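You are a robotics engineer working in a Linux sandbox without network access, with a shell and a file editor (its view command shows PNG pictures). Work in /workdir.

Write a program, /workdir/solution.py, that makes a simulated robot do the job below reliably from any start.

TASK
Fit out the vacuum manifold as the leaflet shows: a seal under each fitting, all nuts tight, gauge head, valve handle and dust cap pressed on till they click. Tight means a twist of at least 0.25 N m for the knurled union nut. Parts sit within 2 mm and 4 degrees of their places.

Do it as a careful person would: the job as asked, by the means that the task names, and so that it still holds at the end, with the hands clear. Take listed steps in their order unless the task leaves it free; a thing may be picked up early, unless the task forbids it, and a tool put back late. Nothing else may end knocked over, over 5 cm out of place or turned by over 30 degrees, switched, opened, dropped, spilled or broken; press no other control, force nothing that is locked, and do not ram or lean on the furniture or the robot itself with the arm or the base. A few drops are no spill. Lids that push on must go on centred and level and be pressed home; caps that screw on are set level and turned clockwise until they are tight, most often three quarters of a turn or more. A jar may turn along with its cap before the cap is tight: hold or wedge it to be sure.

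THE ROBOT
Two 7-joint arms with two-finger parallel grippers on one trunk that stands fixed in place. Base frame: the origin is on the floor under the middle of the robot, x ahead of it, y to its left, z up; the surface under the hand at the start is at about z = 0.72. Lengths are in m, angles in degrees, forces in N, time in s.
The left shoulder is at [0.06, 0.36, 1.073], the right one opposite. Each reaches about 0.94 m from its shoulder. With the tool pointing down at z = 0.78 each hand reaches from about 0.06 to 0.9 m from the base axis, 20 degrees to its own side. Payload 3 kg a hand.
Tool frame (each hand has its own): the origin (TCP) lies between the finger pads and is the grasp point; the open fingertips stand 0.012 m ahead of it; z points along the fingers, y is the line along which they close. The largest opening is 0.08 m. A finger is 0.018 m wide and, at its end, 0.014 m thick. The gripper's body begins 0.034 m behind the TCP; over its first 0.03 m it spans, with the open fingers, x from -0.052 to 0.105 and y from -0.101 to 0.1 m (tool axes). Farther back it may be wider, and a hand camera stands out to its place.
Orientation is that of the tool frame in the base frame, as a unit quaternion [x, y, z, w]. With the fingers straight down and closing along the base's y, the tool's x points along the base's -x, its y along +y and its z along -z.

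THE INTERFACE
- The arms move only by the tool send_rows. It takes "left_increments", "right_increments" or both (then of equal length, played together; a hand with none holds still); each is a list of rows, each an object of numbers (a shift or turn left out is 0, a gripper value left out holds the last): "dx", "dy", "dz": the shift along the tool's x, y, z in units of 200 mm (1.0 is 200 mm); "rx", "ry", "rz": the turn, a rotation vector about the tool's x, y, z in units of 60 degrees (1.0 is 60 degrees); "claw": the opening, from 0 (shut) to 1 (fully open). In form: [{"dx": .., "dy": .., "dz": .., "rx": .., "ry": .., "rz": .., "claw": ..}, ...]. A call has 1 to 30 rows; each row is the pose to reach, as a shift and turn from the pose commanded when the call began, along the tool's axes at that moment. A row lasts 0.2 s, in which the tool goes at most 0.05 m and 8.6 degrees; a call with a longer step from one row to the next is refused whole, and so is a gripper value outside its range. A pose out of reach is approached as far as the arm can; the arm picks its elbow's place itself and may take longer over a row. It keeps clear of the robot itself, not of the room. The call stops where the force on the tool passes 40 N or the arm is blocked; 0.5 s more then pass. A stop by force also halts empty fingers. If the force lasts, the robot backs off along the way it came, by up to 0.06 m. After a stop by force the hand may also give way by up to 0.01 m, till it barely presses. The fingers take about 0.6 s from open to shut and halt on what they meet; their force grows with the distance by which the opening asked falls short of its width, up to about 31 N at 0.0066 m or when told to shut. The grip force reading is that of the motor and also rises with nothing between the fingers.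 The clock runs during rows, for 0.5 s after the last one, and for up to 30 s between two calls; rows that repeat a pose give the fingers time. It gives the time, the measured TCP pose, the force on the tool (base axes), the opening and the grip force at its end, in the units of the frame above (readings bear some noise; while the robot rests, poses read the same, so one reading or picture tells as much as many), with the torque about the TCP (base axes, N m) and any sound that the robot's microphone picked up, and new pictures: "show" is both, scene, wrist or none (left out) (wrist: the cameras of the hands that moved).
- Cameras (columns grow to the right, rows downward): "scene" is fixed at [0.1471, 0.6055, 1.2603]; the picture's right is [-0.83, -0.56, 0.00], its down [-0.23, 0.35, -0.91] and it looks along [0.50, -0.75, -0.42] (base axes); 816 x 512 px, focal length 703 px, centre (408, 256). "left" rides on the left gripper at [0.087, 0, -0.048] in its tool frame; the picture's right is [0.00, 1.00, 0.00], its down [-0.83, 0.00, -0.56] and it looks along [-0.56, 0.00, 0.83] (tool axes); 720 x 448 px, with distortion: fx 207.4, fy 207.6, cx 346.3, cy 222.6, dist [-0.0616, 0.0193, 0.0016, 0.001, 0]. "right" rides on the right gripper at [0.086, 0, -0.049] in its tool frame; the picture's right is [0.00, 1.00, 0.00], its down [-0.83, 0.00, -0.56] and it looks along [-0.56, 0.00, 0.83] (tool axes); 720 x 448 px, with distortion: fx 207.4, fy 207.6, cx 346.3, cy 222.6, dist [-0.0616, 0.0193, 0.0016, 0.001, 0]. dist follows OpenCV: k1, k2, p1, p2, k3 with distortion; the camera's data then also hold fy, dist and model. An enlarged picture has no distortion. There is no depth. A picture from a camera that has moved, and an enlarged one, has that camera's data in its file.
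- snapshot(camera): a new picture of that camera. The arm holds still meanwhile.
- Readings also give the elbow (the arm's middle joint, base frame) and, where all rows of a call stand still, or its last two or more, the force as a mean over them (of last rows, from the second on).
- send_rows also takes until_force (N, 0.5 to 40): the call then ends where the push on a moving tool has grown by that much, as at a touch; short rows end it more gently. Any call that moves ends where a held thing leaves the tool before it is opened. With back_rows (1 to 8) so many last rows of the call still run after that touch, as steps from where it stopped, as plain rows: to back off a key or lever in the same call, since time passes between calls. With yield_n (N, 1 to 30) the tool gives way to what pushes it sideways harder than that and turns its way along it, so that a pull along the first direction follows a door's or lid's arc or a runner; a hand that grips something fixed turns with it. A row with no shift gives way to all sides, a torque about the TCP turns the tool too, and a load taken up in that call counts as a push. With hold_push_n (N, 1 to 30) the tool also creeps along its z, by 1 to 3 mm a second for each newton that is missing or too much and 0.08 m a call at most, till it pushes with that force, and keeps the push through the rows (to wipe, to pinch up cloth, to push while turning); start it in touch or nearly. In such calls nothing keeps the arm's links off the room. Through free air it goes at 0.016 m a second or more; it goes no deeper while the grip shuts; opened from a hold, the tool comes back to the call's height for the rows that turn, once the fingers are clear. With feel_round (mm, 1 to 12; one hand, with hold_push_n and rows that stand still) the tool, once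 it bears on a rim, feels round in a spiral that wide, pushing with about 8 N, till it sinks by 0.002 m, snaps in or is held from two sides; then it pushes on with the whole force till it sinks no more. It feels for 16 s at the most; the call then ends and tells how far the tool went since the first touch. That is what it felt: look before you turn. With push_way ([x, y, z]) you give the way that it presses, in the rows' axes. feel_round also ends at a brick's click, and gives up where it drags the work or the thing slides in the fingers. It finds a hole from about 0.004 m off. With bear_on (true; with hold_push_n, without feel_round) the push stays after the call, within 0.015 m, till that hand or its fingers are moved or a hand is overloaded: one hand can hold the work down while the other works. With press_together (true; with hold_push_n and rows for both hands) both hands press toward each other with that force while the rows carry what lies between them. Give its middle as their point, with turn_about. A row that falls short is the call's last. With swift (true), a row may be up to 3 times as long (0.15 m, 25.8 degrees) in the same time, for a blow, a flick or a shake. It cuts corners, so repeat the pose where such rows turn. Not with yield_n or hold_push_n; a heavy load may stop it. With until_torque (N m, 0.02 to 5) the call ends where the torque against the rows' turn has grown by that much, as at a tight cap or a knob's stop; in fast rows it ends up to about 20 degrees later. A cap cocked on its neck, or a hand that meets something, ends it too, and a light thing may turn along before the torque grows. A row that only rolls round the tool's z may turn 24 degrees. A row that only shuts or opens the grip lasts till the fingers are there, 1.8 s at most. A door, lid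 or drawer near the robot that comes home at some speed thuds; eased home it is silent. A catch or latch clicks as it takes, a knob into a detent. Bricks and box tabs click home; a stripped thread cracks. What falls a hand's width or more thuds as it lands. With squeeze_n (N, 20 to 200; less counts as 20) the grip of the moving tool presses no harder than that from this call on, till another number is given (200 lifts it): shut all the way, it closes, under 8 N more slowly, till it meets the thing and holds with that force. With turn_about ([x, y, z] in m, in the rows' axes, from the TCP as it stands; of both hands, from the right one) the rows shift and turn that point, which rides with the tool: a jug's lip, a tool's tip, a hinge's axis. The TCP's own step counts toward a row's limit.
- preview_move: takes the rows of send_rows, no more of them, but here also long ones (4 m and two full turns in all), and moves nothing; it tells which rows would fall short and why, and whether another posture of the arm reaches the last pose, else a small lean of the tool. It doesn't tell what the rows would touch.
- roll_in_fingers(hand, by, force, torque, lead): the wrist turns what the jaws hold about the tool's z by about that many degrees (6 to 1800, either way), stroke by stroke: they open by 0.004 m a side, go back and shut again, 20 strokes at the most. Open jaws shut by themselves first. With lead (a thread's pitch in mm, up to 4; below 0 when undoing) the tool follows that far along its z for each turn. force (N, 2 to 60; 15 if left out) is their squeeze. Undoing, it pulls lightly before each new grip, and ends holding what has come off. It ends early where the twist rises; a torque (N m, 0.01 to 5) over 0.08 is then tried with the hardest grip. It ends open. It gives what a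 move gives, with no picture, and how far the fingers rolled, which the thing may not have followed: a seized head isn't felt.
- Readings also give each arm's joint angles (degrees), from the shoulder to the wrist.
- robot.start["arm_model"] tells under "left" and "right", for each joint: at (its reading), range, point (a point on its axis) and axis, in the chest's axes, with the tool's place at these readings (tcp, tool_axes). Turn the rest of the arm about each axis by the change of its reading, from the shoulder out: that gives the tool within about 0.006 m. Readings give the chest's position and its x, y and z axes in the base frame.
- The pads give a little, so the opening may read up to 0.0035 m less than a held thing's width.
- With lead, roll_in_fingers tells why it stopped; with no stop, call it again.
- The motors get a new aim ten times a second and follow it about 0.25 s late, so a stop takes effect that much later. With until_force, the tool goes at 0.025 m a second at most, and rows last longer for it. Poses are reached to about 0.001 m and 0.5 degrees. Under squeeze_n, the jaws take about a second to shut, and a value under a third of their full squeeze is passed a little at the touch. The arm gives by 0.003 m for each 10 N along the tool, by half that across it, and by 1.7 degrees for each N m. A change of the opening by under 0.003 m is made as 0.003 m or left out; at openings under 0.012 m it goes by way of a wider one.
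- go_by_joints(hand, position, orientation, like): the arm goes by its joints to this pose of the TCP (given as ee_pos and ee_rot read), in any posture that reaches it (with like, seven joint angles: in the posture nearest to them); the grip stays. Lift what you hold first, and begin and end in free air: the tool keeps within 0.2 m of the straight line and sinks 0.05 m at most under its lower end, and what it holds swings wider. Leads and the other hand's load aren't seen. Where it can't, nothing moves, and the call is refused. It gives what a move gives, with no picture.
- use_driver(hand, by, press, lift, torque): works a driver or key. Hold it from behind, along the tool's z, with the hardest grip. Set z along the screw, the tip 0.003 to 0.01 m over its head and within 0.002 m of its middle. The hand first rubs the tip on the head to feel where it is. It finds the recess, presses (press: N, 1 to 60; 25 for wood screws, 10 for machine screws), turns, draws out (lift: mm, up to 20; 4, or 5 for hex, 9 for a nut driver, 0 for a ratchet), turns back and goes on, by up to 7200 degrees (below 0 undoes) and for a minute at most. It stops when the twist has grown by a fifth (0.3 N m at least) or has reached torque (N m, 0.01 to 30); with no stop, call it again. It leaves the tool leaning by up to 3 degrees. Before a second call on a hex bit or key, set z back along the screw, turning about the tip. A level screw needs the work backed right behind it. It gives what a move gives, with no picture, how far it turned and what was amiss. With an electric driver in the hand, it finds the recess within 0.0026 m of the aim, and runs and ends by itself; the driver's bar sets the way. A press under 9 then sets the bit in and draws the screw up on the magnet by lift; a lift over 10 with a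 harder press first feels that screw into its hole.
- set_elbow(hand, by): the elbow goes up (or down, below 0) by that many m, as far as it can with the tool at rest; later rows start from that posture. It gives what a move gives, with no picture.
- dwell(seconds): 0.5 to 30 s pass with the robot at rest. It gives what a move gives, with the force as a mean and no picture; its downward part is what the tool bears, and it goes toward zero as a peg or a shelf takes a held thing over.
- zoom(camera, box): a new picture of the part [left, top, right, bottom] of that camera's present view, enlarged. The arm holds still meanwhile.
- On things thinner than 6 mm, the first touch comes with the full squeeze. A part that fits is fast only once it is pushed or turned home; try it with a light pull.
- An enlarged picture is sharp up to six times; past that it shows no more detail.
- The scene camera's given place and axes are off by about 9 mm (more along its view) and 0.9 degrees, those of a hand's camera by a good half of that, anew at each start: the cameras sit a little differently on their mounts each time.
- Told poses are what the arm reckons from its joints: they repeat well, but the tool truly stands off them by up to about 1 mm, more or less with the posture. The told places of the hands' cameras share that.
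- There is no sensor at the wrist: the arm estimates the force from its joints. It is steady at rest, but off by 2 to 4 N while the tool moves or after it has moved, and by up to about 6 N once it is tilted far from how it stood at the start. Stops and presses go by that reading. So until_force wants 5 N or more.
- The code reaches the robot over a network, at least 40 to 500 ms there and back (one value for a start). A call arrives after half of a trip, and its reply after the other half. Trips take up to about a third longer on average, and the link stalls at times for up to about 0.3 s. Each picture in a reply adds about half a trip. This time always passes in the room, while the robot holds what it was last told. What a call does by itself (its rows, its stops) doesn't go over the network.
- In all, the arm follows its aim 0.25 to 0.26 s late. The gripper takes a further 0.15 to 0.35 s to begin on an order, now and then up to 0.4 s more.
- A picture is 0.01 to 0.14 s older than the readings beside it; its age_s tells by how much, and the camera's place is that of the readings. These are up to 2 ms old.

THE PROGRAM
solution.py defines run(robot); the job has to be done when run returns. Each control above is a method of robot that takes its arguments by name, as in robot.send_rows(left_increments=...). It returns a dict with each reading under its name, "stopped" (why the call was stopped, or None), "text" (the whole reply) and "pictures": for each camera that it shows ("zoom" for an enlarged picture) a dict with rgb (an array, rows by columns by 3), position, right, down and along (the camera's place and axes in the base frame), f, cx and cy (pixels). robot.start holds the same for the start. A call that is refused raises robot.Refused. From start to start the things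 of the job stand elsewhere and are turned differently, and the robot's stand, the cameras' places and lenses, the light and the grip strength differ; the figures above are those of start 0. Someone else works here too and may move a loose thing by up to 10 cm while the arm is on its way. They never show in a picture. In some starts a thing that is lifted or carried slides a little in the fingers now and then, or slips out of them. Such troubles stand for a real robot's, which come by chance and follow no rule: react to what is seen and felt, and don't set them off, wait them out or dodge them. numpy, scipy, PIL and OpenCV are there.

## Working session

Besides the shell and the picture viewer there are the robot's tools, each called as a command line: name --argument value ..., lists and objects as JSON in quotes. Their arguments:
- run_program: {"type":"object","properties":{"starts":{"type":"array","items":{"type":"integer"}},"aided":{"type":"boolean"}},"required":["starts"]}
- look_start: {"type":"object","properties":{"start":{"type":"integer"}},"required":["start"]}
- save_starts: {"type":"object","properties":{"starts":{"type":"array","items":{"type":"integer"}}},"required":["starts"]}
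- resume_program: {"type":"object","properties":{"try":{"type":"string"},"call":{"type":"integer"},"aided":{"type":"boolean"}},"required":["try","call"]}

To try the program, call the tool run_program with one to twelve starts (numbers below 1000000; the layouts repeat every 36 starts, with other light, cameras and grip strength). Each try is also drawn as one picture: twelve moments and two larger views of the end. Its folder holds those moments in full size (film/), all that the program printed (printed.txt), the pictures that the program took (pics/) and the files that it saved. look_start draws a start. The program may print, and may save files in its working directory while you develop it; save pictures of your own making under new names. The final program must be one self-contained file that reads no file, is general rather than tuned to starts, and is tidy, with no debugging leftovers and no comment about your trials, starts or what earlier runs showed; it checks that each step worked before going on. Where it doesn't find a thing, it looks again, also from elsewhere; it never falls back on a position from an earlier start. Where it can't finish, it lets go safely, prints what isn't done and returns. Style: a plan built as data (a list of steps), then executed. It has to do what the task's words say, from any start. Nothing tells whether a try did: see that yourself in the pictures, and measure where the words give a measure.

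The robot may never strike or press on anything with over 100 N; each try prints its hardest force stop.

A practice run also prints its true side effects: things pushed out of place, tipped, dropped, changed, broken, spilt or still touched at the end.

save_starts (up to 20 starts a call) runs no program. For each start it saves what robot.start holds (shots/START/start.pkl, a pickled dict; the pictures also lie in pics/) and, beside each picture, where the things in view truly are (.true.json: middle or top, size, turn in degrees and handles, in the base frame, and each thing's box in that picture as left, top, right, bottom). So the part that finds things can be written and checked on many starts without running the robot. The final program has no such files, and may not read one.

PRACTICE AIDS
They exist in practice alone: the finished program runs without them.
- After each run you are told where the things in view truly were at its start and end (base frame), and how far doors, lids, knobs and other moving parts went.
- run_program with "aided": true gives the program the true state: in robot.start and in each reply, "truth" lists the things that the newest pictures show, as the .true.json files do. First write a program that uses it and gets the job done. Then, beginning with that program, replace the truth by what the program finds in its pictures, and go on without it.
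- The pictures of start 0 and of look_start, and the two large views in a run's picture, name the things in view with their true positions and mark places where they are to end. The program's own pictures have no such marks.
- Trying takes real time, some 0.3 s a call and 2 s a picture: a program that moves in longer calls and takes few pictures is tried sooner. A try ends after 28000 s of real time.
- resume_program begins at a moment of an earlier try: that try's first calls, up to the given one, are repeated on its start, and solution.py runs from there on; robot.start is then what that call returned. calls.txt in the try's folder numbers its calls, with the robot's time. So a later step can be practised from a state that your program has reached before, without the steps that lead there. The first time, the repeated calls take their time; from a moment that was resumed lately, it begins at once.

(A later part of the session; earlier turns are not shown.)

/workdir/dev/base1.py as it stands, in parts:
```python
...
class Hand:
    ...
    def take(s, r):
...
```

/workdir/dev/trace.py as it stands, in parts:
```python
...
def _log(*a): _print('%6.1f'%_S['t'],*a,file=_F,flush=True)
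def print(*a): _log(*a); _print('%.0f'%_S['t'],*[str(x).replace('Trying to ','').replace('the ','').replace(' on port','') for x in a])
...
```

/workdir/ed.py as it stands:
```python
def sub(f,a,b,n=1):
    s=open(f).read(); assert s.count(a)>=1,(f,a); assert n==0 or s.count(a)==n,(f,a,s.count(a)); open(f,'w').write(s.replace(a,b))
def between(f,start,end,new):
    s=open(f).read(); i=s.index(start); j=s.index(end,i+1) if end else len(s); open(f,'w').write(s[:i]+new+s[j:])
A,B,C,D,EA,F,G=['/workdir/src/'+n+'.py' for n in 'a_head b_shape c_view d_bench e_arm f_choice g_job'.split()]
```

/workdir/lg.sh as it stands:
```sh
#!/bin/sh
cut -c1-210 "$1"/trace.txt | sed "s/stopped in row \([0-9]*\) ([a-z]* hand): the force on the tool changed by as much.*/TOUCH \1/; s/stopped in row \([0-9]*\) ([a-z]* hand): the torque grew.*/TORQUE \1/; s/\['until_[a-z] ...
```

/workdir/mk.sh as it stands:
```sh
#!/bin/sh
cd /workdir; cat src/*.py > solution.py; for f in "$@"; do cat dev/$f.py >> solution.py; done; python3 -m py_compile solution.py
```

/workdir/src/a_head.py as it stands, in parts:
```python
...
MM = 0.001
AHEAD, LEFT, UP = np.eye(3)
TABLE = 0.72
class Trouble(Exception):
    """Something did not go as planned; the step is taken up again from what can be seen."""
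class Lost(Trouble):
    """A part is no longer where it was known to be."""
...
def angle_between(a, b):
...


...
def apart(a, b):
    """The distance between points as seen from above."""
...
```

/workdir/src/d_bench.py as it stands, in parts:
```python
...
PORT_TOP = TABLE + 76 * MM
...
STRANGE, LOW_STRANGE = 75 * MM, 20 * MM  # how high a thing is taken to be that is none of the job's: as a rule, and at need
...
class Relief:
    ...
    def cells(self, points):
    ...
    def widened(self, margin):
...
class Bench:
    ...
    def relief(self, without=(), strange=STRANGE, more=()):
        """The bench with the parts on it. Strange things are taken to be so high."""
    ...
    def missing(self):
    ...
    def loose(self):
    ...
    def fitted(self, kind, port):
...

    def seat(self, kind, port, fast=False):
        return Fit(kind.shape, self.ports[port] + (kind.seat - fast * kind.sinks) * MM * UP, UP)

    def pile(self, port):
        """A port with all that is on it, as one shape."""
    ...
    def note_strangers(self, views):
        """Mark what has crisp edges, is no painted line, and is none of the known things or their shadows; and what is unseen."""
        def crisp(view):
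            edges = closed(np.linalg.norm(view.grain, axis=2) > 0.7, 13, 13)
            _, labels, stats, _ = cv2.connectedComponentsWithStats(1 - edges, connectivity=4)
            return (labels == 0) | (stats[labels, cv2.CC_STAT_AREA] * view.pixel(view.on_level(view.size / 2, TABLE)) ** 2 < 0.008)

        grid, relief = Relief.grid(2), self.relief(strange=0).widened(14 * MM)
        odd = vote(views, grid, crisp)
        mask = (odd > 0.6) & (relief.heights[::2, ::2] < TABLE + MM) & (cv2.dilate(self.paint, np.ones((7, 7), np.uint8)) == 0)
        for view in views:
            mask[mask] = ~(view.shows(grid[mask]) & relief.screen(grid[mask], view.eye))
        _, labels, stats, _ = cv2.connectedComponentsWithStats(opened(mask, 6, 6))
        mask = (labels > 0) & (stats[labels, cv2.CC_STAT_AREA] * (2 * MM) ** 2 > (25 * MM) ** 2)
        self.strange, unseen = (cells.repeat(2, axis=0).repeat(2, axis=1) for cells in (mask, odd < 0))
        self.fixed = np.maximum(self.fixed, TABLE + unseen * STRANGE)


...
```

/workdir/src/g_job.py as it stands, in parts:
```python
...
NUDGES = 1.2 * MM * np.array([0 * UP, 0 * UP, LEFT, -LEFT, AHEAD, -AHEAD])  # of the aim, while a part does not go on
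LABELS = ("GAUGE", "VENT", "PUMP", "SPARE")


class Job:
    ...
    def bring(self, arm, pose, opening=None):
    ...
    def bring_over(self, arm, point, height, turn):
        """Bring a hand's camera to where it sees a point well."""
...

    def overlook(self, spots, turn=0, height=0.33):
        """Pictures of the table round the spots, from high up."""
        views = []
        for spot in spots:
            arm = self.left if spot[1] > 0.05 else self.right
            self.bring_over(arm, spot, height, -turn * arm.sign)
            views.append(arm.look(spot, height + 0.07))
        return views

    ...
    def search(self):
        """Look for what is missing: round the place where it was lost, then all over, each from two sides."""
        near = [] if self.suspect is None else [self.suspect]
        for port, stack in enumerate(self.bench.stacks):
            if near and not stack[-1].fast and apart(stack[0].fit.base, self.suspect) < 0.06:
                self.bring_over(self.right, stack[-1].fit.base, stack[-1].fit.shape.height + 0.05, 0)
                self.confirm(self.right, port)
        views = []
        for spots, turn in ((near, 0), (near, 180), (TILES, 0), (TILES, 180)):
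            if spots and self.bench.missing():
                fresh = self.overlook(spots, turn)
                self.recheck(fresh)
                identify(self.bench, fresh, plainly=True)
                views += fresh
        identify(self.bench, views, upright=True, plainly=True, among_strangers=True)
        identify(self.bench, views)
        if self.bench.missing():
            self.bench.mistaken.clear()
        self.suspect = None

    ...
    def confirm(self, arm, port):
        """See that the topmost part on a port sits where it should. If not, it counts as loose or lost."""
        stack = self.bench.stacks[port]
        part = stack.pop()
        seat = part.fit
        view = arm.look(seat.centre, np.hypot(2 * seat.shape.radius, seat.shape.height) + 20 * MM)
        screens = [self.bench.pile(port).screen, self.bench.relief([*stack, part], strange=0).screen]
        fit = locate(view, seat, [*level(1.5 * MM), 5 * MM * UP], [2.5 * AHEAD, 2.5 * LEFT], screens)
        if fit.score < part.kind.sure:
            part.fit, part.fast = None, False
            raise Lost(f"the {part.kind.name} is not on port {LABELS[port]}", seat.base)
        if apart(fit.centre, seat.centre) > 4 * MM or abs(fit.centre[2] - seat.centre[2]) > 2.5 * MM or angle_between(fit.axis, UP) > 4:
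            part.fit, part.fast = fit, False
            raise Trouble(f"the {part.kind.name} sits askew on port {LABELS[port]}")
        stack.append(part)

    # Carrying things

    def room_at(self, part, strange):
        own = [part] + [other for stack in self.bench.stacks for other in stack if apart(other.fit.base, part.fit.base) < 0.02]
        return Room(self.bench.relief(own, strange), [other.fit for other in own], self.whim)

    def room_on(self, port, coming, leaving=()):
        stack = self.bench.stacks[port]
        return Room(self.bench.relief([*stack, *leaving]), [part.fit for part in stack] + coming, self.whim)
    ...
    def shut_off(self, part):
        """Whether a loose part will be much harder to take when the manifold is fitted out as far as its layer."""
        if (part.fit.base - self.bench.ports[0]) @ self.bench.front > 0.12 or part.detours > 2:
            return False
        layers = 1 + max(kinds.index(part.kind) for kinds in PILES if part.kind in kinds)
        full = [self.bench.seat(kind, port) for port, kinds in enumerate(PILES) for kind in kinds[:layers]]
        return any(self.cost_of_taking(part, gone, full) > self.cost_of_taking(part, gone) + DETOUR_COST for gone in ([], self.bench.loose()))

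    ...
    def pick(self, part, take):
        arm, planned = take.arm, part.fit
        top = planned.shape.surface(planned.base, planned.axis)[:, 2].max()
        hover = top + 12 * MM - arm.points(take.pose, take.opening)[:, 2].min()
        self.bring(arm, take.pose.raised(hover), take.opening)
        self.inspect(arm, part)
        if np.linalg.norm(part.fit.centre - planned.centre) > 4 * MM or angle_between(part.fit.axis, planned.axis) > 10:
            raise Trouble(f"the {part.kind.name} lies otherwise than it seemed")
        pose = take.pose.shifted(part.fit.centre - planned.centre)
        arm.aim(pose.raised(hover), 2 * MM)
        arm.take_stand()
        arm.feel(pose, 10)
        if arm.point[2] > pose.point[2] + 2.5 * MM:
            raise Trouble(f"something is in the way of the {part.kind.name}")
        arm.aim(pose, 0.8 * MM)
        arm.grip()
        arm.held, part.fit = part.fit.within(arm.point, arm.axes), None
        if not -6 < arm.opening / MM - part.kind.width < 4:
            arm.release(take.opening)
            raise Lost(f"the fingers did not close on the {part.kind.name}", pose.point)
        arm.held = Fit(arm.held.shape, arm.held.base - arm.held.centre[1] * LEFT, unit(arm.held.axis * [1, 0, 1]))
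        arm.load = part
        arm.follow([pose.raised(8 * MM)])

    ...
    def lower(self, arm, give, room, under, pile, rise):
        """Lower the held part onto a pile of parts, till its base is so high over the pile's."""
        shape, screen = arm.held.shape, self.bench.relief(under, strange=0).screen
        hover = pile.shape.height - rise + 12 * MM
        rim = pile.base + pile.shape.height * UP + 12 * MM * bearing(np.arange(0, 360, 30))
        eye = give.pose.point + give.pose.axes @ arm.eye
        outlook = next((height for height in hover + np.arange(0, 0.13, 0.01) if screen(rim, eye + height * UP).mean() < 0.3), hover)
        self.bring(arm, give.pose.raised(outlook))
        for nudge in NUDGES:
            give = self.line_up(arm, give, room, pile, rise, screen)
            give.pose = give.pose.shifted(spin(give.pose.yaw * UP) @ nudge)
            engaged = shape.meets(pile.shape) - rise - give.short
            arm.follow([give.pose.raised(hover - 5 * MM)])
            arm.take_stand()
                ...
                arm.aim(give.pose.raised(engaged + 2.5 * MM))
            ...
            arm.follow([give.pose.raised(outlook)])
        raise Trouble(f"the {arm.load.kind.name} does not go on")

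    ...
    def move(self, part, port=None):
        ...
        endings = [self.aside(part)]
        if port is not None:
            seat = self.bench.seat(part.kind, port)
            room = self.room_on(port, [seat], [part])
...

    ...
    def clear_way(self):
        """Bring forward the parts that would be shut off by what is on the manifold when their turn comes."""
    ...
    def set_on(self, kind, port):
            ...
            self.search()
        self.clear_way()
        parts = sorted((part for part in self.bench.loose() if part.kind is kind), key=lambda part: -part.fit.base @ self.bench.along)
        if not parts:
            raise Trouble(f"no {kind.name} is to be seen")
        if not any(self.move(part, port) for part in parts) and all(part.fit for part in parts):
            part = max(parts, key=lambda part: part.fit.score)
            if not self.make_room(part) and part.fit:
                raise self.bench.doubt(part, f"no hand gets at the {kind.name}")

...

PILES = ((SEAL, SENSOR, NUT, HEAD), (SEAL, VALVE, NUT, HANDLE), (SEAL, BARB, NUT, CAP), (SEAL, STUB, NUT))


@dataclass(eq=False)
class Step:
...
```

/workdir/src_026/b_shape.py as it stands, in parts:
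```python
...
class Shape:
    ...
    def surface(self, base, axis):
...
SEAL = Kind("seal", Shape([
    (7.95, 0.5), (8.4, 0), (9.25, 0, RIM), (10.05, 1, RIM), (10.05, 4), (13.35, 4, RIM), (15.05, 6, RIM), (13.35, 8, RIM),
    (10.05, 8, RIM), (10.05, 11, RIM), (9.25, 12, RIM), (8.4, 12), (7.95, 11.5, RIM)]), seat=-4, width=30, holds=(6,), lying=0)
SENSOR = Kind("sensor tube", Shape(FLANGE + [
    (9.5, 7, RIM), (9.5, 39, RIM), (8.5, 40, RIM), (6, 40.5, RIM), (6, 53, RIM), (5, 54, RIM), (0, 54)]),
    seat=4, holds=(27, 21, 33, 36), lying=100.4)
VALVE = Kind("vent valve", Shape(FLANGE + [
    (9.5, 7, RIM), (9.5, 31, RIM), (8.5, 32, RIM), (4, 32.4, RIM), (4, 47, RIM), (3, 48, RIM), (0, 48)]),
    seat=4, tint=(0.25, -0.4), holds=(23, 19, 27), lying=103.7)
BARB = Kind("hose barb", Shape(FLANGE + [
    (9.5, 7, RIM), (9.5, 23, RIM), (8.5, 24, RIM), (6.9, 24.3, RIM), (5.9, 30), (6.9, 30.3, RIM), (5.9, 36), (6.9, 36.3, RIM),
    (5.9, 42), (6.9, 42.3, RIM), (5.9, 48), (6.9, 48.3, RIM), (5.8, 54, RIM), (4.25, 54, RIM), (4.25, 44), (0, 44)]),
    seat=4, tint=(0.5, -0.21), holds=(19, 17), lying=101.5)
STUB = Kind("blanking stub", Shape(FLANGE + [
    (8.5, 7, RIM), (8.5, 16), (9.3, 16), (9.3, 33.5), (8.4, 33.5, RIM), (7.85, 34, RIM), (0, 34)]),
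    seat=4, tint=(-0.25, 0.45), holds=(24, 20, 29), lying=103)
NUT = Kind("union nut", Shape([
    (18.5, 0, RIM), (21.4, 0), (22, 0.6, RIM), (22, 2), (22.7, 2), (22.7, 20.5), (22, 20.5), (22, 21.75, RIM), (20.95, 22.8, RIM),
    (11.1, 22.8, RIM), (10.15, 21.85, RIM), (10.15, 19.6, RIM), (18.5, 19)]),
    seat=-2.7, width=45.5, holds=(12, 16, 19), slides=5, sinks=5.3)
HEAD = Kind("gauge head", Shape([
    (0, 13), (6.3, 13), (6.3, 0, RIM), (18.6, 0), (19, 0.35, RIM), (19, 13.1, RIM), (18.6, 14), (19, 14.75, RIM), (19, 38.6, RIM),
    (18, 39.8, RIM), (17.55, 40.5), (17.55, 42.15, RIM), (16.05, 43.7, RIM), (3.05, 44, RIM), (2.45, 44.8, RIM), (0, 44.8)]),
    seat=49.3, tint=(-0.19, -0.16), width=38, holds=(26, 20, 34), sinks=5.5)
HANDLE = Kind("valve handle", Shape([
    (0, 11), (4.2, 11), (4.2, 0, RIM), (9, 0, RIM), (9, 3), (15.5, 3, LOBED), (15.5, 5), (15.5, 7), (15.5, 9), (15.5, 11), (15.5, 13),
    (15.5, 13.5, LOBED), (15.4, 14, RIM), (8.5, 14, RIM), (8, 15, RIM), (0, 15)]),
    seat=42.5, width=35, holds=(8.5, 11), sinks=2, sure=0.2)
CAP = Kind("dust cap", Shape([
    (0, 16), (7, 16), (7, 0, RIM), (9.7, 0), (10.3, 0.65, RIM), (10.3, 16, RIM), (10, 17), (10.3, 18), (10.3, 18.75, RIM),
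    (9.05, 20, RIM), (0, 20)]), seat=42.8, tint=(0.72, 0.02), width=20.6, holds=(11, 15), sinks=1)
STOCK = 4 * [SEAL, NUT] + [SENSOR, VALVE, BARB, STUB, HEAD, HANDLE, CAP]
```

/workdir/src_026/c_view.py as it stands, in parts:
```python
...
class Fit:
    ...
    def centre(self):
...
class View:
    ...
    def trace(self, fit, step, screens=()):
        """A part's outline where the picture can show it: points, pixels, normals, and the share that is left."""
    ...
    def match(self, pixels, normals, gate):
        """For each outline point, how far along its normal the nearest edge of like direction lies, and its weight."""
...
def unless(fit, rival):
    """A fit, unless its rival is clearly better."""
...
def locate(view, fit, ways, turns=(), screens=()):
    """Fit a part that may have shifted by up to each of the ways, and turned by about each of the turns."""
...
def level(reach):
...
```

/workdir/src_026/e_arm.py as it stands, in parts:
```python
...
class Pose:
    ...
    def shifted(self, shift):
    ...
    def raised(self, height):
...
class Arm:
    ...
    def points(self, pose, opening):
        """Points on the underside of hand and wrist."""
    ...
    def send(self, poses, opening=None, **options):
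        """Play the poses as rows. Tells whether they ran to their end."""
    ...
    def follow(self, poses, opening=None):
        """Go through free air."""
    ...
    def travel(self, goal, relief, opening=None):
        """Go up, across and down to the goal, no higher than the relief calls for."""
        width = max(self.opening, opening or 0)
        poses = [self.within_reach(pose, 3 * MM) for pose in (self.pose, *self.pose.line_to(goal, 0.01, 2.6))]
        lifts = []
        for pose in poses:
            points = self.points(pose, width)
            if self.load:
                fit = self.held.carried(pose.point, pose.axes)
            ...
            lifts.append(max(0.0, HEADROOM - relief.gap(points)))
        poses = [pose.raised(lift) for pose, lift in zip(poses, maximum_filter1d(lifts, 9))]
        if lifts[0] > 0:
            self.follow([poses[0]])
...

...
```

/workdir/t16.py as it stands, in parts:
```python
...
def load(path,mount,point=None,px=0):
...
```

```bash
cd /workdir && cat > e1.py <<'EOF'
from ed import *
# travel
sub(EA,'''        width = max(self.opening, opening or 0)
''','''        widths = {self.opening, self.opening if opening is None else opening}
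''')
sub(EA,'''            points = self.points(pose, width)
            if self.load:''','''            points = np.vstack([self.points(pose, width) for width in widths])
            if self.load:''')
sub(EA,'''        poses = [pose.raised(lift) for pose, lift in zip(poses, maximum_filter1d(lifts, 9))]
''','''        lifts = maximum_filter1d(lifts, 9)
        poses = [pose.raised(lift) for pose, lift in zip(poses, lifts)]
''')
# unseen
sub(D,'''        self.strange, unseen = (cells.repeat(2, axis=0).repeat(2, axis=1) for cells in (mask, odd < 0))
        self.fixed = np.maximum(self.fixed, TABLE + unseen * STRANGE)
''','''        self.strange = (mask | (odd < 0)).repeat(2, axis=0).repeat(2, axis=1)
''')
# outlook
sub(G,'''    def overlook(self, spots''','''    def outlook(self, arm, pose, hover, own, points):
        """The least height over a pose, from hover on, at which nothing but some parts hides the points from the hand's camera."""
        screen, eye = self.bench.relief(own, strange=0).widened(3 * MM).screen, pose.point + pose.axes @ arm.eye
        return min(hover + np.arange(0, 0.13, 0.01), key=lambda height: max(screen(points, eye + height * UP).mean(), 0.2) + height)

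    def overlook(self, spots''')
sub(G,'''        top = planned.shape.surface(planned.base, planned.axis)[:, 2].max()
        hover = top + 12 * MM - arm.points(take.pose, take.opening)[:, 2].min()
        self.bring(arm, take.pose.raised(hover), take.opening)
''','''        skin = planned.shape.surface(planned.base, planned.axis)
        hover = skin[:, 2].max() + 12 * MM - arm.points(take.pose, take.opening)[:, 2].min()
        upper = skin[skin[:, 2] > planned.centre[2]][::20]
        self.bring(arm, take.pose.raised(self.outlook(arm, take.pose, hover, [part], upper)), take.opening)
''')
sub(G,'''        eye = give.pose.point + give.pose.axes @ arm.eye
        outlook = next((height for height in hover + np.arange(0, 0.13, 0.01) if screen(rim, eye + height * UP).mean() < 0.3), hover)
''','''        outlook = self.outlook(arm, give.pose, hover, under, rim)
''')
# confirm
between(G,'''        fit = locate(view, seat, [*level(1.5 * MM), 5 * MM * UP]''','''    # Carrying things''','''        fit = unless(locate(view, seat, [*level(1.5 * MM), 5 * MM * UP], [2.5 * AHEAD, 2.5 * LEFT], screens),
                     locate(view, seat, [*level(5 * MM), 4 * MM * UP], [6 * AHEAD, 6 * LEFT], screens))
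        high = fit.centre[2] - seat.centre[2]
        if fit.score < part.kind.sure + 0.05 or high < -(3 + part.kind.sinks) * MM:
            part.fit, part.fast = None, False
            raise Lost(f"the {part.kind.name} is not on port {LABELS[port]}", seat.base)
        if apart(fit.centre, seat.centre) > 4 * MM or high > 2.5 * MM or angle_between(fit.axis, UP) > 4:
            part.fit, part.fast = fit, False
            raise Trouble(f"the {part.kind.name} sits askew on port {LABELS[port]}")
        stack.append(part)

    def take_stock(self, port):
        """See, from the top down, what is left of a port's pile. A missing part that comes next may have landed on it."""
        stack = self.bench.stacks[port]
        for part in self.bench.missing():
            if part.kind in PILES[port][len(stack) - 1:][:1]:
                part.fit = self.bench.seat(part.kind, port)
                stack.append(part)
                break
        while not stack[-1].fast:
            top = stack[-1]
            self.bring_over(self.right, top.fit.base, top.fit.shape.height + 0.05, 0)
            with contextlib.suppress(Trouble):
                self.confirm(self.right, port)
            if top.fit:
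                break

''')
sub(G,'''        for port, stack in enumerate(self.bench.stacks):
            if near and not stack[-1].fast and apart(stack[0].fit.base, self.suspect) < 0.06:
                self.bring_over(self.right, stack[-1].fit.base, stack[-1].fit.shape.height + 0.05, 0)
                self.confirm(self.right, port)
''','''        for port, top in enumerate(self.bench.ports):
            if near and apart(top, self.suspect) < 0.06:
                self.take_stock(port)
''')
EOF
python3 e1.py && ./mk.sh && grep -n "def search" -A 22 src/g_job.py
```

```text
99:    def search(self):
100-        """Look for what is missing: round the place where it was lost, then all over, each from two sides."""
101-        near = [] if self.suspect is None else [self.suspect]
102-        for port, top in enumerate(self.bench.ports):
103-            if near and apart(top, self.suspect) < 0.06:
104-                self.take_stock(port)
105-        views = []
106-        for spots, turn in ((near, 0), (near, 180), (TILES, 0), (TILES, 180)):
107-            if spots and self.bench.missing():
108-                fresh = self.overlook(spots, turn)
109-                self.recheck(fresh)
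110-                identify(self.bench, fresh, plainly=True)
111-                views += fresh
112-        identify(self.bench, views, upright=True, plainly=True, among_strangers=True)
113-        identify(self.bench, views)
114-        if self.bench.missing():
115-            self.bench.mistaken.clear()
116-        self.suspect = None
117-
118-    def recheck(self, views):
119-        """Forget the places of loose parts that the pictures no longer show there. Gives those places."""
120-        left = []
121-        for part in self.bench.loose():
```

```bash
cd /workdir && python3 - <<'EOF'
from ed import *
sub(G,'''        raise Trouble(f"the {arm.load.kind.name} does not go on")''','''        raise Lost(f"the {arm.load.kind.name} does not go on", pile.base)''')
EOF
cat > dev/mishap.py <<'EOF'


# ======== DEV MISHAP
_done=set()
_lu=Job.line_up
def _line_up(j,arm,give,*a):
    give=_lu(j,arm,give,*a); k=arm.load.kind
    if k in (SEAL,VALVE,NUT,HEAD,CAP) and k not in _done:
        _done.add(k); _log('MISHAP drop',k.name); arm.follow([arm.pose.shifted(np.array([-0.002,0.001,0]))]); arm.send([arm.pose],give.opening); arm.load=None
        raise Lost('dropped by harness',arm.point)
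    return give
Job.line_up=_line_up
_mo=Job.mount
def _mount(j,give,port):
    k=give.arm.load.kind; _mo(j,give,port)
    if k is SENSOR and k not in _done:
        _done.add(k); _log('MISHAP nudge'); a=give.arm; p=a.pose
        a.follow([p.shifted(np.array([0,-0.0145,0]))]); a.follow([p])
Job.mount=_mount
EOF
./mk.sh trace mishap
```

```text
(no output)
```

run_program --starts '[52,67,49]' --aided true

```text
start 52: the program ran to its end; ended at 1990 s after 1048 calls; force stops 0; side effects: none; picture: runs/029_start52/film.png
truly, at the start (base frame, m): centring seal middle [0.643, 0.18, 0.726], turned -61.0 degrees; sensor tube middle [0.537, -0.094, 0.747], turned 92.0 degrees; centring seal middle [0.601, -0.156, 0.726], turned 12.0 degrees; brass vent valve middle [0.743, -0.124, 0.744], turned 105.0 degrees; centring seal middle [0.339, 0.086, 0.726], turned 128.0 degrees; copper hose barb middle [0.657, 0.123, 0.747], turned 74.0 degrees; centring seal middle [0.649, -0.368, 0.726], turned -131.0 degrees; blue blanking stub middle [0.614, -0.554, 0.737], turned 93.0 degrees; knurled union nut middle [0.382, -0.3, 0.731], turned 87.0 degrees; knurled union nut middle [0.858, -0.391, 0.731], turned -111.0 degrees; knurled union nut middle [0.549, -0.282, 0.731], turned 102.0 degrees; knurled union nut middle [0.531, -0.373, 0.731], turned -89.0 degrees; green gauge head middle [0.75, -0.383, 0.742], turned -5.0 degrees; black valve handle middle [0.544, 0.024, 0.727], turned 119.0 degrees; red dust cap middle [0.563, 0.246, 0.73], turned 51.0 degrees; black grooved roller middle [0.555, 0.302, 0.74], turned -90.0 degrees
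truly, at the end (base frame, m): centring seal middle [0.675, -0.033, 0.798], turned -167.0 degrees; sensor tube middle [0.676, -0.033, 0.827], turned -82.0 degrees; centring seal middle [0.675, -0.188, 0.798], turned 93.0 degrees; brass vent valve middle [0.676, -0.111, 0.824], turned 84.0 degrees; centring seal middle [0.675, -0.111, 0.798], turned 126.0 degrees; copper hose barb middle [0.676, -0.188, 0.827], turned -94.0 degrees; centring seal middle [0.675, -0.267, 0.798], turned -161.0 degrees; blue blanking stub middle [0.675, -0.267, 0.817], turned 94.0 degrees; knurled union nut middle [0.675, -0.111, 0.799], turned -139.0 degrees; knurled union nut middle [0.675, -0.267, 0.799], turned 35.0 degrees; knurled union nut middle [0.675, -0.033, 0.799], turned -117.0 degrees; knurled union nut middle [0.675, -0.189, 0.799], turned 43.0 degrees; green gauge head middle [0.676, -0.032, 0.862], turned 70.0 degrees; black valve handle middle [0.676, -0.111, 0.844], turned 79.0 degrees; red dust cap middle [0.676, -0.188, 0.848], turned -57.0 degrees; black grooved roller middle [0.555, 0.47, 0.74], turned -90.0 degrees
136 set seal GAUGE: dropped by harness.
223 set seal GAUGE: seal does not go on.
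392 set vent valve VENT: dropped by harness.
540 set union nut GAUGE: dropped by harness.
724 set union nut GAUGE: union nut slipped out of left hand.
890 set union nut GAUGE: union nut is not where it was.
1136 set union nut GAUGE: union nut does not go on.
1178 set union nut GAUGE: union nut slipped out of left hand.
1736 set gauge head GAUGE: dropped by harness.
1960 set dust cap PUMP: dropped by harness.
1975 set dust cap PUMP: no dust cap is to be seen.
1990 The manifold is fitted out.

start 67: the program ran to its end; ended at 2254 s after 1247 calls; force stops 1, the hardest at 40 N; side effects: none; picture: runs/029_start67/film.png
truly, at the start (base frame, m): centring seal middle [0.684, 0.078, 0.726], turned 92.0 degrees; sensor tube middle [0.508, -0.203, 0.747], turned -53.0 degrees; centring seal middle [0.834, 0.123, 0.726], turned -70.0 degrees; brass vent valve middle [0.658, -0.354, 0.744], turned -49.0 degrees; centring seal middle [0.869, -0.115, 0.726], turned -107.0 degrees; copper hose barb middle [0.772, 0.135, 0.747], turned -2.0 degrees; centring seal middle [0.549, 0.14, 0.726], turned -112.0 degrees; blue blanking stub middle [0.584, -0.32, 0.737], turned 80.0 degrees; knurled union nut middle [0.652, 0.004, 0.731], turned 25.0 degrees; knurled union nut middle [0.623, -0.082, 0.731], turned 102.0 degrees; knurled union nut middle [0.639, -0.206, 0.731], turned 88.0 degrees; knurled union nut middle [0.663, -0.547, 0.731], turned -25.0 degrees; green gauge head middle [0.852, -0.249, 0.742], turned 85.0 degrees; black valve handle middle [0.811, 0.053, 0.727], turned 39.0 degrees; red dust cap middle [0.859, 0.207, 0.73], turned 1.0 degrees; black grooved roller middle [0.655, 0.302, 0.74], turned -90.0 degrees
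truly, at the end (base frame, m): centring seal middle [0.775, -0.111, 0.798], turned -4.0 degrees; sensor tube middle [0.775, -0.032, 0.827], turned -108.0 degrees; centring seal middle [0.775, -0.189, 0.798], turned -146.0 degrees; brass vent valve middle [0.776, -0.111, 0.824], turned -54.0 degrees; centring seal middle [0.775, -0.267, 0.798], turned 117.0 degrees; copper hose barb middle [0.775, -0.188, 0.827], turned -163.0 degrees; centring seal middle [0.775, -0.033, 0.798], turned -10.0 degrees; blue blanking stub middle [0.775, -0.267, 0.817], turned 81.0 degrees; knurled union nut middle [0.775, -0.033, 0.799], turned 156.0 degrees; knurled union nut middle [0.775, -0.111, 0.799], turned -66.0 degrees; knurled union nut middle [0.775, -0.189, 0.799], turned -134.0 degrees; knurled union nut middle [0.775, -0.267, 0.799], turned 174.0 degrees; green gauge head middle [0.775, -0.032, 0.862], turned 180.0 degrees; black valve handle middle [0.776, -0.111, 0.844], turned 77.0 degrees; red dust cap middle [0.775, -0.188, 0.848], turned 9.0 degrees; black grooved roller middle [0.655, 0.47, 0.74], turned -90.0 degrees
146 set seal GAUGE: dropped by harness.
268 set seal GAUGE: seal is not where it was.
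416 set seal GAUGE: seal has shifted too far in fingers.
483 set seal GAUGE: seal does not go on.
577 set seal GAUGE: seal does not go on.
767 set seal SPARE: gauge head slipped out of right hand.
954 set vent valve VENT: dropped by harness.
958 set vent valve VENT: no vent valve is to be seen.
1024 set hose barb PUMP: hose barb is not to be made out in fingers.
1169 set union nut GAUGE: dropped by harness.
1243 set union nut GAUGE: union nut does not go on.
1829 set gauge head GAUGE: dropped by harness.
1984 set gauge head GAUGE: gauge head lies otherwise than it seemed.
2075 set valve handle VENT: valve handle slipped out of left hand.
2235 set dust cap PUMP: dropped by harness.
2239 set dust cap PUMP: no dust cap is to be seen.
2254 The manifold is fitted out.

start 49: the program ran to its end; ended at 2599 s after 1319 calls; force stops 2, the hardest at 46 N; side effects: vm head on the floor; picture: runs/029_start49/film.png
truly, at the start (base frame, m): centring seal middle [0.637, -0.19, 0.726], turned -129.0 degrees; sensor tube middle [0.392, 0.055, 0.747], turned -112.0 degrees; centring seal middle [0.664, 0.062, 0.726], turned -157.0 degrees; brass vent valve middle [0.561, -0.446, 0.744], turned 112.0 degrees; centring seal middle [0.726, 0.086, 0.726], turned 94.0 degrees; copper hose barb middle [0.512, 0.016, 0.747], turned -11.0 degrees; centring seal middle [0.562, 0.134, 0.726], turned 160.0 degrees; blue blanking stub middle [0.673, -0.369, 0.737], turned 40.0 degrees; knurled union nut middle [0.5, -0.057, 0.731], turned 176.0 degrees; knurled union nut middle [0.604, -0.261, 0.731], turned 26.0 degrees; knurled union nut middle [0.652, -0.586, 0.731], turned -146.0 degrees; knurled union nut middle [0.829, -0.41, 0.731], turned -99.0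 degrees; green gauge head middle [0.629, -0.489, 0.742], turned -93.0 degrees; black valve handle middle [0.584, -0.032, 0.727], turned 51.0 degrees; red dust cap middle [0.454, 0.17, 0.73], turned -64.0 degrees; manifold leaflet middle [0.931, -0.049, 0.853], turned -86.0 degrees
truly, at the end (base frame, m): centring seal middle [0.725, -0.189, 0.798], turned 166.0 degrees; sensor tube middle [0.726, -0.033, 0.827], turned -146.0 degrees; centring seal middle [0.726, -0.266, 0.798], turned 177.0 degrees; brass vent valve middle [0.726, -0.111, 0.824], turned -155.0 degrees; centring seal middle [0.725, -0.033, 0.798], turned -78.0 degrees; copper hose barb middle [0.725, -0.189, 0.827], turned 156.0 degrees; centring seal middle [0.725, -0.111, 0.798], turned 79.0 degrees; blue blanking stub middle [0.726, -0.266, 0.817], turned 30.0 degrees; knurled union nut middle [0.725, -0.033, 0.799], turned -60.0 degrees; knurled union nut middle [0.725, -0.111, 0.799], turned -179.0 degrees; knurled union nut middle [0.725, -0.267, 0.799], turned 73.0 degrees; knurled union nut middle [0.725, -0.189, 0.799], turned 61.0 degrees; green gauge head middle [0.205, 0.267, 0.022], turned -46.0 degrees; black valve handle middle [0.537, -0.028, 0.727], turned 6.0 degrees; red dust cap middle [0.454, 0.17, 0.73], turned -64.0 degrees; black grooved roller middle [0.605, 0.47, 0.74], turned -90.0 degrees
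117 set seal GAUGE: dropped by harness.
162 set seal GAUGE: seal is not to be made out in fingers.
190 set seal GAUGE: seal is not where it was.
258 set seal GAUGE: seal does not go on.
284 set seal GAUGE: right arm was stopped on its way.
285 set seal GAUGE: right arm was stopped on its way.
493 set vent valve VENT: dropped by harness.
685 set union nut GAUGE: dropped by harness.
754 set union nut GAUGE: union nut does not go on.
1216 set gauge head GAUGE: dropped by harness.
1328 set gauge head GAUGE: no gauge head is to be seen.
1444 set gauge head GAUGE: no gauge head is to be seen.
1562 set gauge head GAUGE: no gauge head is to be seen.
1680 set gauge head GAUGE: no gauge head is to be seen.
1808 set gauge head GAUGE: no gauge head is to be seen.
1933 set gauge head GAUGE: no gauge head is to be seen.
2059 set gauge head GAUGE: no gauge head is to be seen.
2184 set gauge head GAUGE: no gauge head is to be seen.
2312 set gauge head GAUGE: no gauge head is to be seen.
2439 set gauge head GAUGE: no gauge head is to be seen.
2564 set gauge head GAUGE: no gauge head is to be seen.
2599 Not done: set gauge head GAUGE; press home gauge head GAUGE; set valve handle VENT; press home valve handle VENT; set dust cap PUMP; press home dust cap PUMP.
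```

```bash
cd /workdir && F='preview:\|set_elbow\|joints\|wound\|recheck\|STEP\|\] $'; ./lg.sh runs/029_start49 | grep -v "$F" | sed 's/ax \[0. 0. 1.\]//; s/(\[0., 0., 1.\]), //g; s/ call [0-9]*//' | cut -c1-175 | awk '$1>115 && $1<300' | grep -v 'send r n1 \|load #' | head -48
```

```text
 117.2 send l n1 z 823.2 yaw 0 e [0.6 0.2 0.2] f [0.7 -1.2 0.5] tz -0.02 w 39.8 
 117.2 Trying to set the seal on port GAUGE: dropped by harness.
 118.5 send l n1 z 823.3 yaw 0 e [0. 0. 0.1] f [0.6 -1.2 0.5] tz -0.02 w 49.8 
 130.2 confirm #22 0.68 sh 1.00 [-1.2 -2. 2.4] tilt 10.1 err [1. 0.8 -0.6] tilt 10
 130.2 searched; missing pic 22
 141.2 carry seal [726.7 85.5 720. ]  l y-40 l0 c0.1 > l y-120 l-0 c0.6 held [0. 0. 9.]
 145.2 inspect #24 ['0.64', '0.68'] (([726.4, 85.6, 720. ]), 0) err [0.4 -0.4 0. ] tilt 0
 149.2 send l n1 z 736.5 yaw -40 e [0.3 0.5 1.5] f [0.4 -0.8 -0.2] tz -0.05 w 28.6 
 161.9 pile #27 0.18 sh 0.98 [0.2 -0.2 33.5] None
 161.9 Trying to set the seal on port GAUGE: the seal is not to be made out in the fingers.
 169.4 send l n16 z 736.4 yaw -20 e [0.4 -1.5 6.3] f [-0.1 0. -0.1] tz 0.07 w 28.3 TOUCH 16
 170.8 send l n1 z 736.3 yaw -20 e [0. 0. -0.1] f [0.1 0.1 -0.2] tz 0.06 w 40.3 
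 183.8 carry seal [665.2 61.9 720. ]  r y0 l0 c0.0 > r y50 l-0 c0.5 held [0. 0. 9.]
 189.8 inspect #29 ['0.07', '0.09'] None err [80.8 7.5 -0.9] tilt 0
 189.8 Trying to set the seal on port GAUGE: the seal is not where it was.
 196.9 send r n25 z 1047.3 yaw 0 e [-2. -0.7 -2.7] f [0.7 -1.6 -0.5] tz -0.02 w 40.0 
 202.6 recognised ['plainly'] [('seal', ([587.8, 55.7, 720. ]), '0.60', 'err [0.8 0.7 0. ] tilt 0')]
 202.6 searched; missing pic 30
 211.2 carry seal [587.8 55.7 720. ]  r y10 l0 c0.1 > r y50 l-0 c0.5 held [0. 0. 9.]
 217.1 inspect #32 ['0.67', '0.67'] (([587.9, 55.5, 720. ]), 0) err [0.9 0.5 0. ] tilt 0
 231.1 pile #36 0.53 sh 0.47 [-1.5 0.4 0. ] seat z 807.4
 233.6 send r n2 z 819.0 yaw 70 e [0.3 -0.5 5.5] f [1.4 -3.3 -0.6] tz 0.09 w 28.6 TOUCH 2
 234.4 pile #38 0.46 sh 0.50 [-1.8 0.1 0. ] seat z 806.6
 237.0 send r n2 z 818.9 yaw 70 e [0.7 0.2 6.2] f [-0.2 -2.6 -2. ] tz -0.06 w 28.6 TOUCH 2
 237.9 pile #40 0.49 sh 0.49 [-1.6 0.1 0. ] seat z 806.2
 240.4 send r n2 z 818.5 yaw 70 e [-0.7 0.1 6.2] f [-0.2 -1. -1.1] tz 0.13 w 28.6 TOUCH 2
 241.2 pile #42 0.46 sh 0.48 [-1.5 0.6 0. ] seat z 806.7
 243.9 send r n2 z 818.6 yaw 70 e [0.3 -0.2 5.8] f [0.8 -2.7 -1.2] tz 0.04 w 28.6 TOUCH 2
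 244.7 pile #44 0.45 sh 0.46 [-1.5 0.4 0. ] seat z 806.4
 247.2 send r n2 z 818.5 yaw 70 e [0.1 0.3 6. ] f [0.3 -2.5 -0.6] tz 0.12 w 28.6 TOUCH 2
 254.8 pile #50 0.45 sh 0.48 [-1.4 0.5 0. ] seat z 806.4
 257.4 send r n2 z 818.5 yaw 70 e [0.5 -0.2 6. ] f [-2.1 -2.5 -0.5] tz 0.03 w 28.6 TOUCH 2
 258.2 Trying to set the seal on port GAUGE: the seal does not go on.
 267.1 send r n16 z 734.5 yaw -10 e [1.4 -0.1 6.1] f [-0.2 -2.7 1.8] tz 0.04 w 28.6 TOUCH 15
 269.2 searched; missing pic 50
 274.2 carry seal [725.9 -35.3 794.5] ax [0. 0.2 1. ] r y89 l5 c0.5 > r y30 l15 c0.8 held [3. 0. 9.]
 278.5 inspect #52 ['0.27', '0.50'] (([725.5, -31.9, 791.5]), 2) err [0.6 0.2 -0.5] tilt 0
 284.5 Trying to set the seal on port GAUGE: the right arm was stopped on its way.
 285.4 send r n2 z 809.0 yaw 88 e [-0.4 -0.7 -58.2] f [-1.5 -3.2 4.5] tz 0.09 w 27.6 stopped in row 2 (right hand): the force on the tool passed its limit at 42 N (the reading
 285.4 Trying to set the seal on port GAUGE: the right arm was stopped on its way.
 294.8 send r n16 z 737.0 yaw 10 e [0.4 -0.3 7.4] f [-2. -3.1 -1.9] tz 0.13 w 27.6 TOUCH 14
```

```bash
cd /workdir && cat > e1.py <<'EOF'
from ed import *
sub(B,'''STOCK = 4 * [SEAL, NUT] + [SENSOR, VALVE, BARB, STUB, HEAD, HANDLE, CAP]''',
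'''
# What the leaflet puts on each port, from the bottom up.
LABELS = ("GAUGE", "VENT", "PUMP", "SPARE")
PILES = ((SEAL, SENSOR, NUT, HEAD), (SEAL, VALVE, NUT, HANDLE), (SEAL, BARB, NUT, CAP), (SEAL, STUB, NUT))
STOCK = [kind for pile in PILES for kind in pile]''')
sub(G,'''LABELS = ("GAUGE", "VENT", "PUMP", "SPARE")
''','')
sub(G,'''PILES = ((SEAL, SENSOR, NUT, HEAD), (SEAL, VALVE, NUT, HANDLE), (SEAL, BARB, NUT, CAP), (SEAL, STUB, NUT))


''','')
sub(D,'''    def seat(self, kind, port, fast=False):''','''    def wants(self, kind, port):
        """Whether a part of this kind is the next to go on a port."""
        return not self.fitted(kind, port) and kind in PILES[port][:len(self.stacks[port])]

    def seat(self, kind, port, fast=False):''')
sub(G,'''            if part.kind in PILES[port][len(stack) - 1:][:1]:''','''            if self.bench.wants(part.kind, port):''')
sub(G,'''        if port is not None:
            seat = self.bench.seat(part.kind, port)''','''        if port is not None and self.bench.wants(part.kind, port):
            seat = self.bench.seat(part.kind, port)''')
sub(G,'''        self.clear_way()
        parts = sorted((part for part in self.bench.loose() if part.kind is kind), key=lambda part: -part.fit.base @ self.bench.along)
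        if not parts:
''','''        self.clear_way()
        if not self.bench.wants(kind, port):
            return
        parts = sorted((part for part in self.bench.loose() if part.kind is kind), key=lambda part: -part.fit.base @ self.bench.along)
        parts = [part for part in parts if apart(part.fit.centre, self.bench.ports[port]) < 0.02] or parts
        if not parts:
''')
sub(G,'''        if (part.fit.base - self.bench.ports[0]) @ self.bench.front > 0.12 or part.detours > 2:
''','''        if (part.fit.base - self.bench.ports[0]) @ self.bench.front > 0.12 or part.fit.centre[2] > PORT_TOP or part.detours > 2:
''')
EOF
python3 e1.py && ./mk.sh trace mishap; F='preview:\|set_elbow\|joints\|wound\|recheck\|STEP\|\] $\|send r n1 \|send l n1 '; S='s/ax \[0. 0. 1.\]//; s/(\[0., 0., 1.\]), //g; s/ call [0-9]*//'; ./lg.sh runs/029_start52 | grep -v "$F" | sed "$S" | cut -c1-165 | awk '$1>520 && $1<1300' | grep -v 'load #\|pile #\|TOUCH' | head -42; echo; ./lg.sh runs/029_start67 | grep -v "$F" | sed "$S" | cut -c1-165 | awk '($1>1005 && $1<1026) || ($1>255 && $1<270)'; grep 'load #' runs/029_start67/trace.txt | awk '$1>1005 && $1<1026'
```

```text
 524.4 inspect #85 ['0.49', '0.22', '0.56'] (([549.8, -283.3, 720. ]), 0) err [0.8 -1.3 0.4] tilt 0
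 536.3 MISHAP drop union nut
 539.7 Trying to set the union nut on port GAUGE: dropped by harness.
 543.0 confirm #88 0.15 sh 0.68 [5.4 -0.2 5. ] tilt 8.7 err [2.4 0.7 -16.3] tilt 20
 545.6 confirm #89 0.44 sh 0.86 [1.3 -1. -1. ] tilt 0.5 err [1.3 -1. -1. ] tilt 0
 662.0 recognised []
 662.0 searched; missing ['union nut'] pic 109
 708.7 carry union nut [383. -300.3 720. ]  l y-160 l0 c0.3 > l y0 l-0 c0.0 held [0. 0. 16.6]
 715.9 inspect #111 ['0.66', '0.25', '0.67'] (([380.8, -300.9, 720. ]), 0) err [-1.2 -0.9 0.4] tilt 0
 723.8 send l n3 z 818.3 yaw -160 e [-0. 0.8 0. ] f [-0.5 0.3 -0.9] tz -0.07 w 22.9 stopped in row 3 (left hand): the held thing left the tool; the commanded pose is
 723.8 Trying to set the union nut on port GAUGE: the union nut slipped out of the left hand.
 734.9 recognised ['plainly'] [('union nut', ([407.4, -333.3, 720. ]), '0.48', 'err [0.4 -1.3 0.4] tilt 0')]
 841.4 recognised []
 841.4 searched; missing ['union nut'] pic 131
 881.8 carry union nut [407.4 -333.3 720. ]  l y-50 l0 c0.1 > l y0 l-0 c0.0 held [0. 0. 16.6]
 890.3 send l n32 z 771.0 yaw -50 e [0.5 -0.7 4.2] f [0.2 0.4 -0.6] tz 0.05 w 55.9 
 890.3 inspect #133 ['0.05', '0.04', '0.07'] None err [-86. -26.3 3.3] tilt 0
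 890.3 Trying to set the union nut on port GAUGE: the union nut is not where it was.
 903.6 recognised ['plainly'] [('union nut', ([636.1, -288.7, 748.7]), ([0., -1., 0.]), '0.64', 'err [105.6 72.9 17.7] tilt 0'), ('union nut', ([502.4, -313.5, 720. 
 903.6 searched; missing pic 134
 914.4 confirm #136 0.11 sh 0.74 [-3. -3.4 -5.3] tilt 7.1 err [141.5 101.5 68.4] tilt 0
 916.5 confirm #137 0.62 sh 0.85 [-0. -0.1 0.5] tilt 0.5 err [0.5 -1.1 0.5] tilt 0
 942.9 send r n9 z 1053.1 yaw 0 e [0.1 -1.6 3.1] f [-0.8 -1. -0.3] tz -0.05 w 80.1 
 946.7 send r n12 z 1052.6 yaw 0 e [0.6 -1.4 2.6] f [-0.3 -1.3 -1.4] tz -0.02 w 80.1 
1025.4 recognised []
1025.4 searched; missing ['union nut'] pic 157
1058.2 carry union nut [502.4 -313.5 720. ]  r y-10 l0 c0.0 > r y0 l-0 c0.1 held [0. 0. 16.6]
1063.2 inspect #159 ['0.50', '0.22', '0.59'] (([501.5, -313.1, 720. ]), 0) err [0.5 -1.1 0.4] tilt 0
1135.9 Trying to set the union nut on port GAUGE: the union nut does not go on.
1152.5 confirm #172 0.64 sh 0.77 [-0.5 0. 0.1] tilt 0.1 err [0.5 -1. 0.8] tilt 0
1152.5 searched; missing pic 172
1163.0 carry union nut [465. -270. 720.]  l y0 l0 c0.1 > l y-20 l-0 c0.1 held [0. 0. 16.6]
1170.2 inspect #174 ['0.51', '0.22', '0.58'] (([465.9, -269.7, 720. ]), 0) err [-0.1 -1.7 0.4] tilt 0
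1177.9 send l n4 z 826.9 yaw 0 e [0.2 -0.2 -21.2] f [0.3 0.8 -0.4] tz 0.10 w 0.0 stopped in row 4 (left hand): the held thing left the tool; the commanded pose is no
1177.9 Trying to set the union nut on port GAUGE: the union nut slipped out of the left hand.
1203.7 send r n15 z 820.1 yaw -48 e [-0.6 1.1 0.1] f [-2.3 2. 0.5] tz 0.19 w 44.2 
1216.4 send r n15 z 820.2 yaw -48 e [-0.7 1.2 0.2] f [-1.3 1.7 -0.1] tz 0.00 w 45.0 
1229.2 send r n15 z 820.6 yaw -48 e [-0.7 1.1 0.6] f [-1.4 1.8 -0.6] tz 0.07 w 44.2 
1242.6 send r n15 z 821.0 yaw -48 e [-0.1 0.6 1. ] f [-1. 1. -2.6] tz 0.23 w 44.2 
1253.3 send r n15 z 820.7 yaw 180 e [0. 1.1 0.7] f [0.2 1.4 0.5] tz -0.16 w 44.2 TORQUE 4
1267.1 strain 0.64
1268.2 confirm #175 0.59 sh 0.74 [-0.5 0.5 0.2] tilt 0.3 err [0.5 -0.5 0.6] tilt 0

 262.2 carry seal [834. 122.4 720. ]  l y-10 l10 c0.6 > l y-20 l10 c0.5 held [3. 0. 9.]
 268.0 inspect #44 ['0.04', '0.04'] None err [-26.2 -54.3 -2.7] tilt 0
 268.0 Trying to set the seal on port GAUGE: the seal is not where it was.
1009.6 inspect #142 ['0.56', '0.61'] (([635.6, 120.8, 720. ]), 0) err [-0.4 -0.2 0. ] tilt 0
1024.2 load #143 0.17 sh 0.31 moved [0. 0. 0.] turn 0.0 err [25.2 -1.1 41.3] tilt 45
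1024.2 pile #143 0.17 sh 0.31 [-1.9 0. 32.4] None
1024.2 Trying to set the hose barb on port PUMP: the hose barb is not to be made out in the fingers.
1024.2   load #143 0.17 sh 0.31 moved [0. 0. 0.] turn 0.0 err [25.2 -1.1 41.3] tilt 45
```

```bash
cd /workdir && python3 - <<'EOF'
import glob,re
out=[]
for f in sorted(glob.glob('/workdir/runs/0[12]?_start*/trace.txt')):
    tg=None; L=open(f).read().splitlines()
    for i,l in enumerate(L):
        m=re.match(r'\s*([\d.]+)\s+send . n1 z ([\d.]+)',l)
        if m and 'stopped' not in l and 'Trying' not in ''.join(L[max(0,i-1):i]): tg=(float(m.group(1)),float(m.group(2)))
        if 'slipped out' in l and tg:
            z=re.search(r'z ([\d.]+)',L[i-1]); out.append((round(float(l.split()[0])-tg[0],1),z and round(float(z.group(1)))))
print(len(out),sorted(out,key=lambda x:x[0]))
EOF
```

```text
33 [(1.9, 807), (2.0, 810), (2.1, 816), (2.1, 819), (2.1, 801), (2.2, 816), (2.2, 821), (2.2, 832), (2.3, 818), (2.3, 818), (2.4, 819), (2.4, 811), (2.5, 825), (2.6, 827), (2.7, 826), (2.7, 818), (2.8, 817), (2.8, 812), (2.9, 819), (2.9, 816), (3.0, 819), (3.6, 843), (3.8, None), (3.8, 826), (3.9, 834), (4.4, 826), (4.6, 820), (4.7, 816), (5.1, 762), (5.1, 784), (5.2, 798), (5.5, 900), (5.9, 849)]
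```

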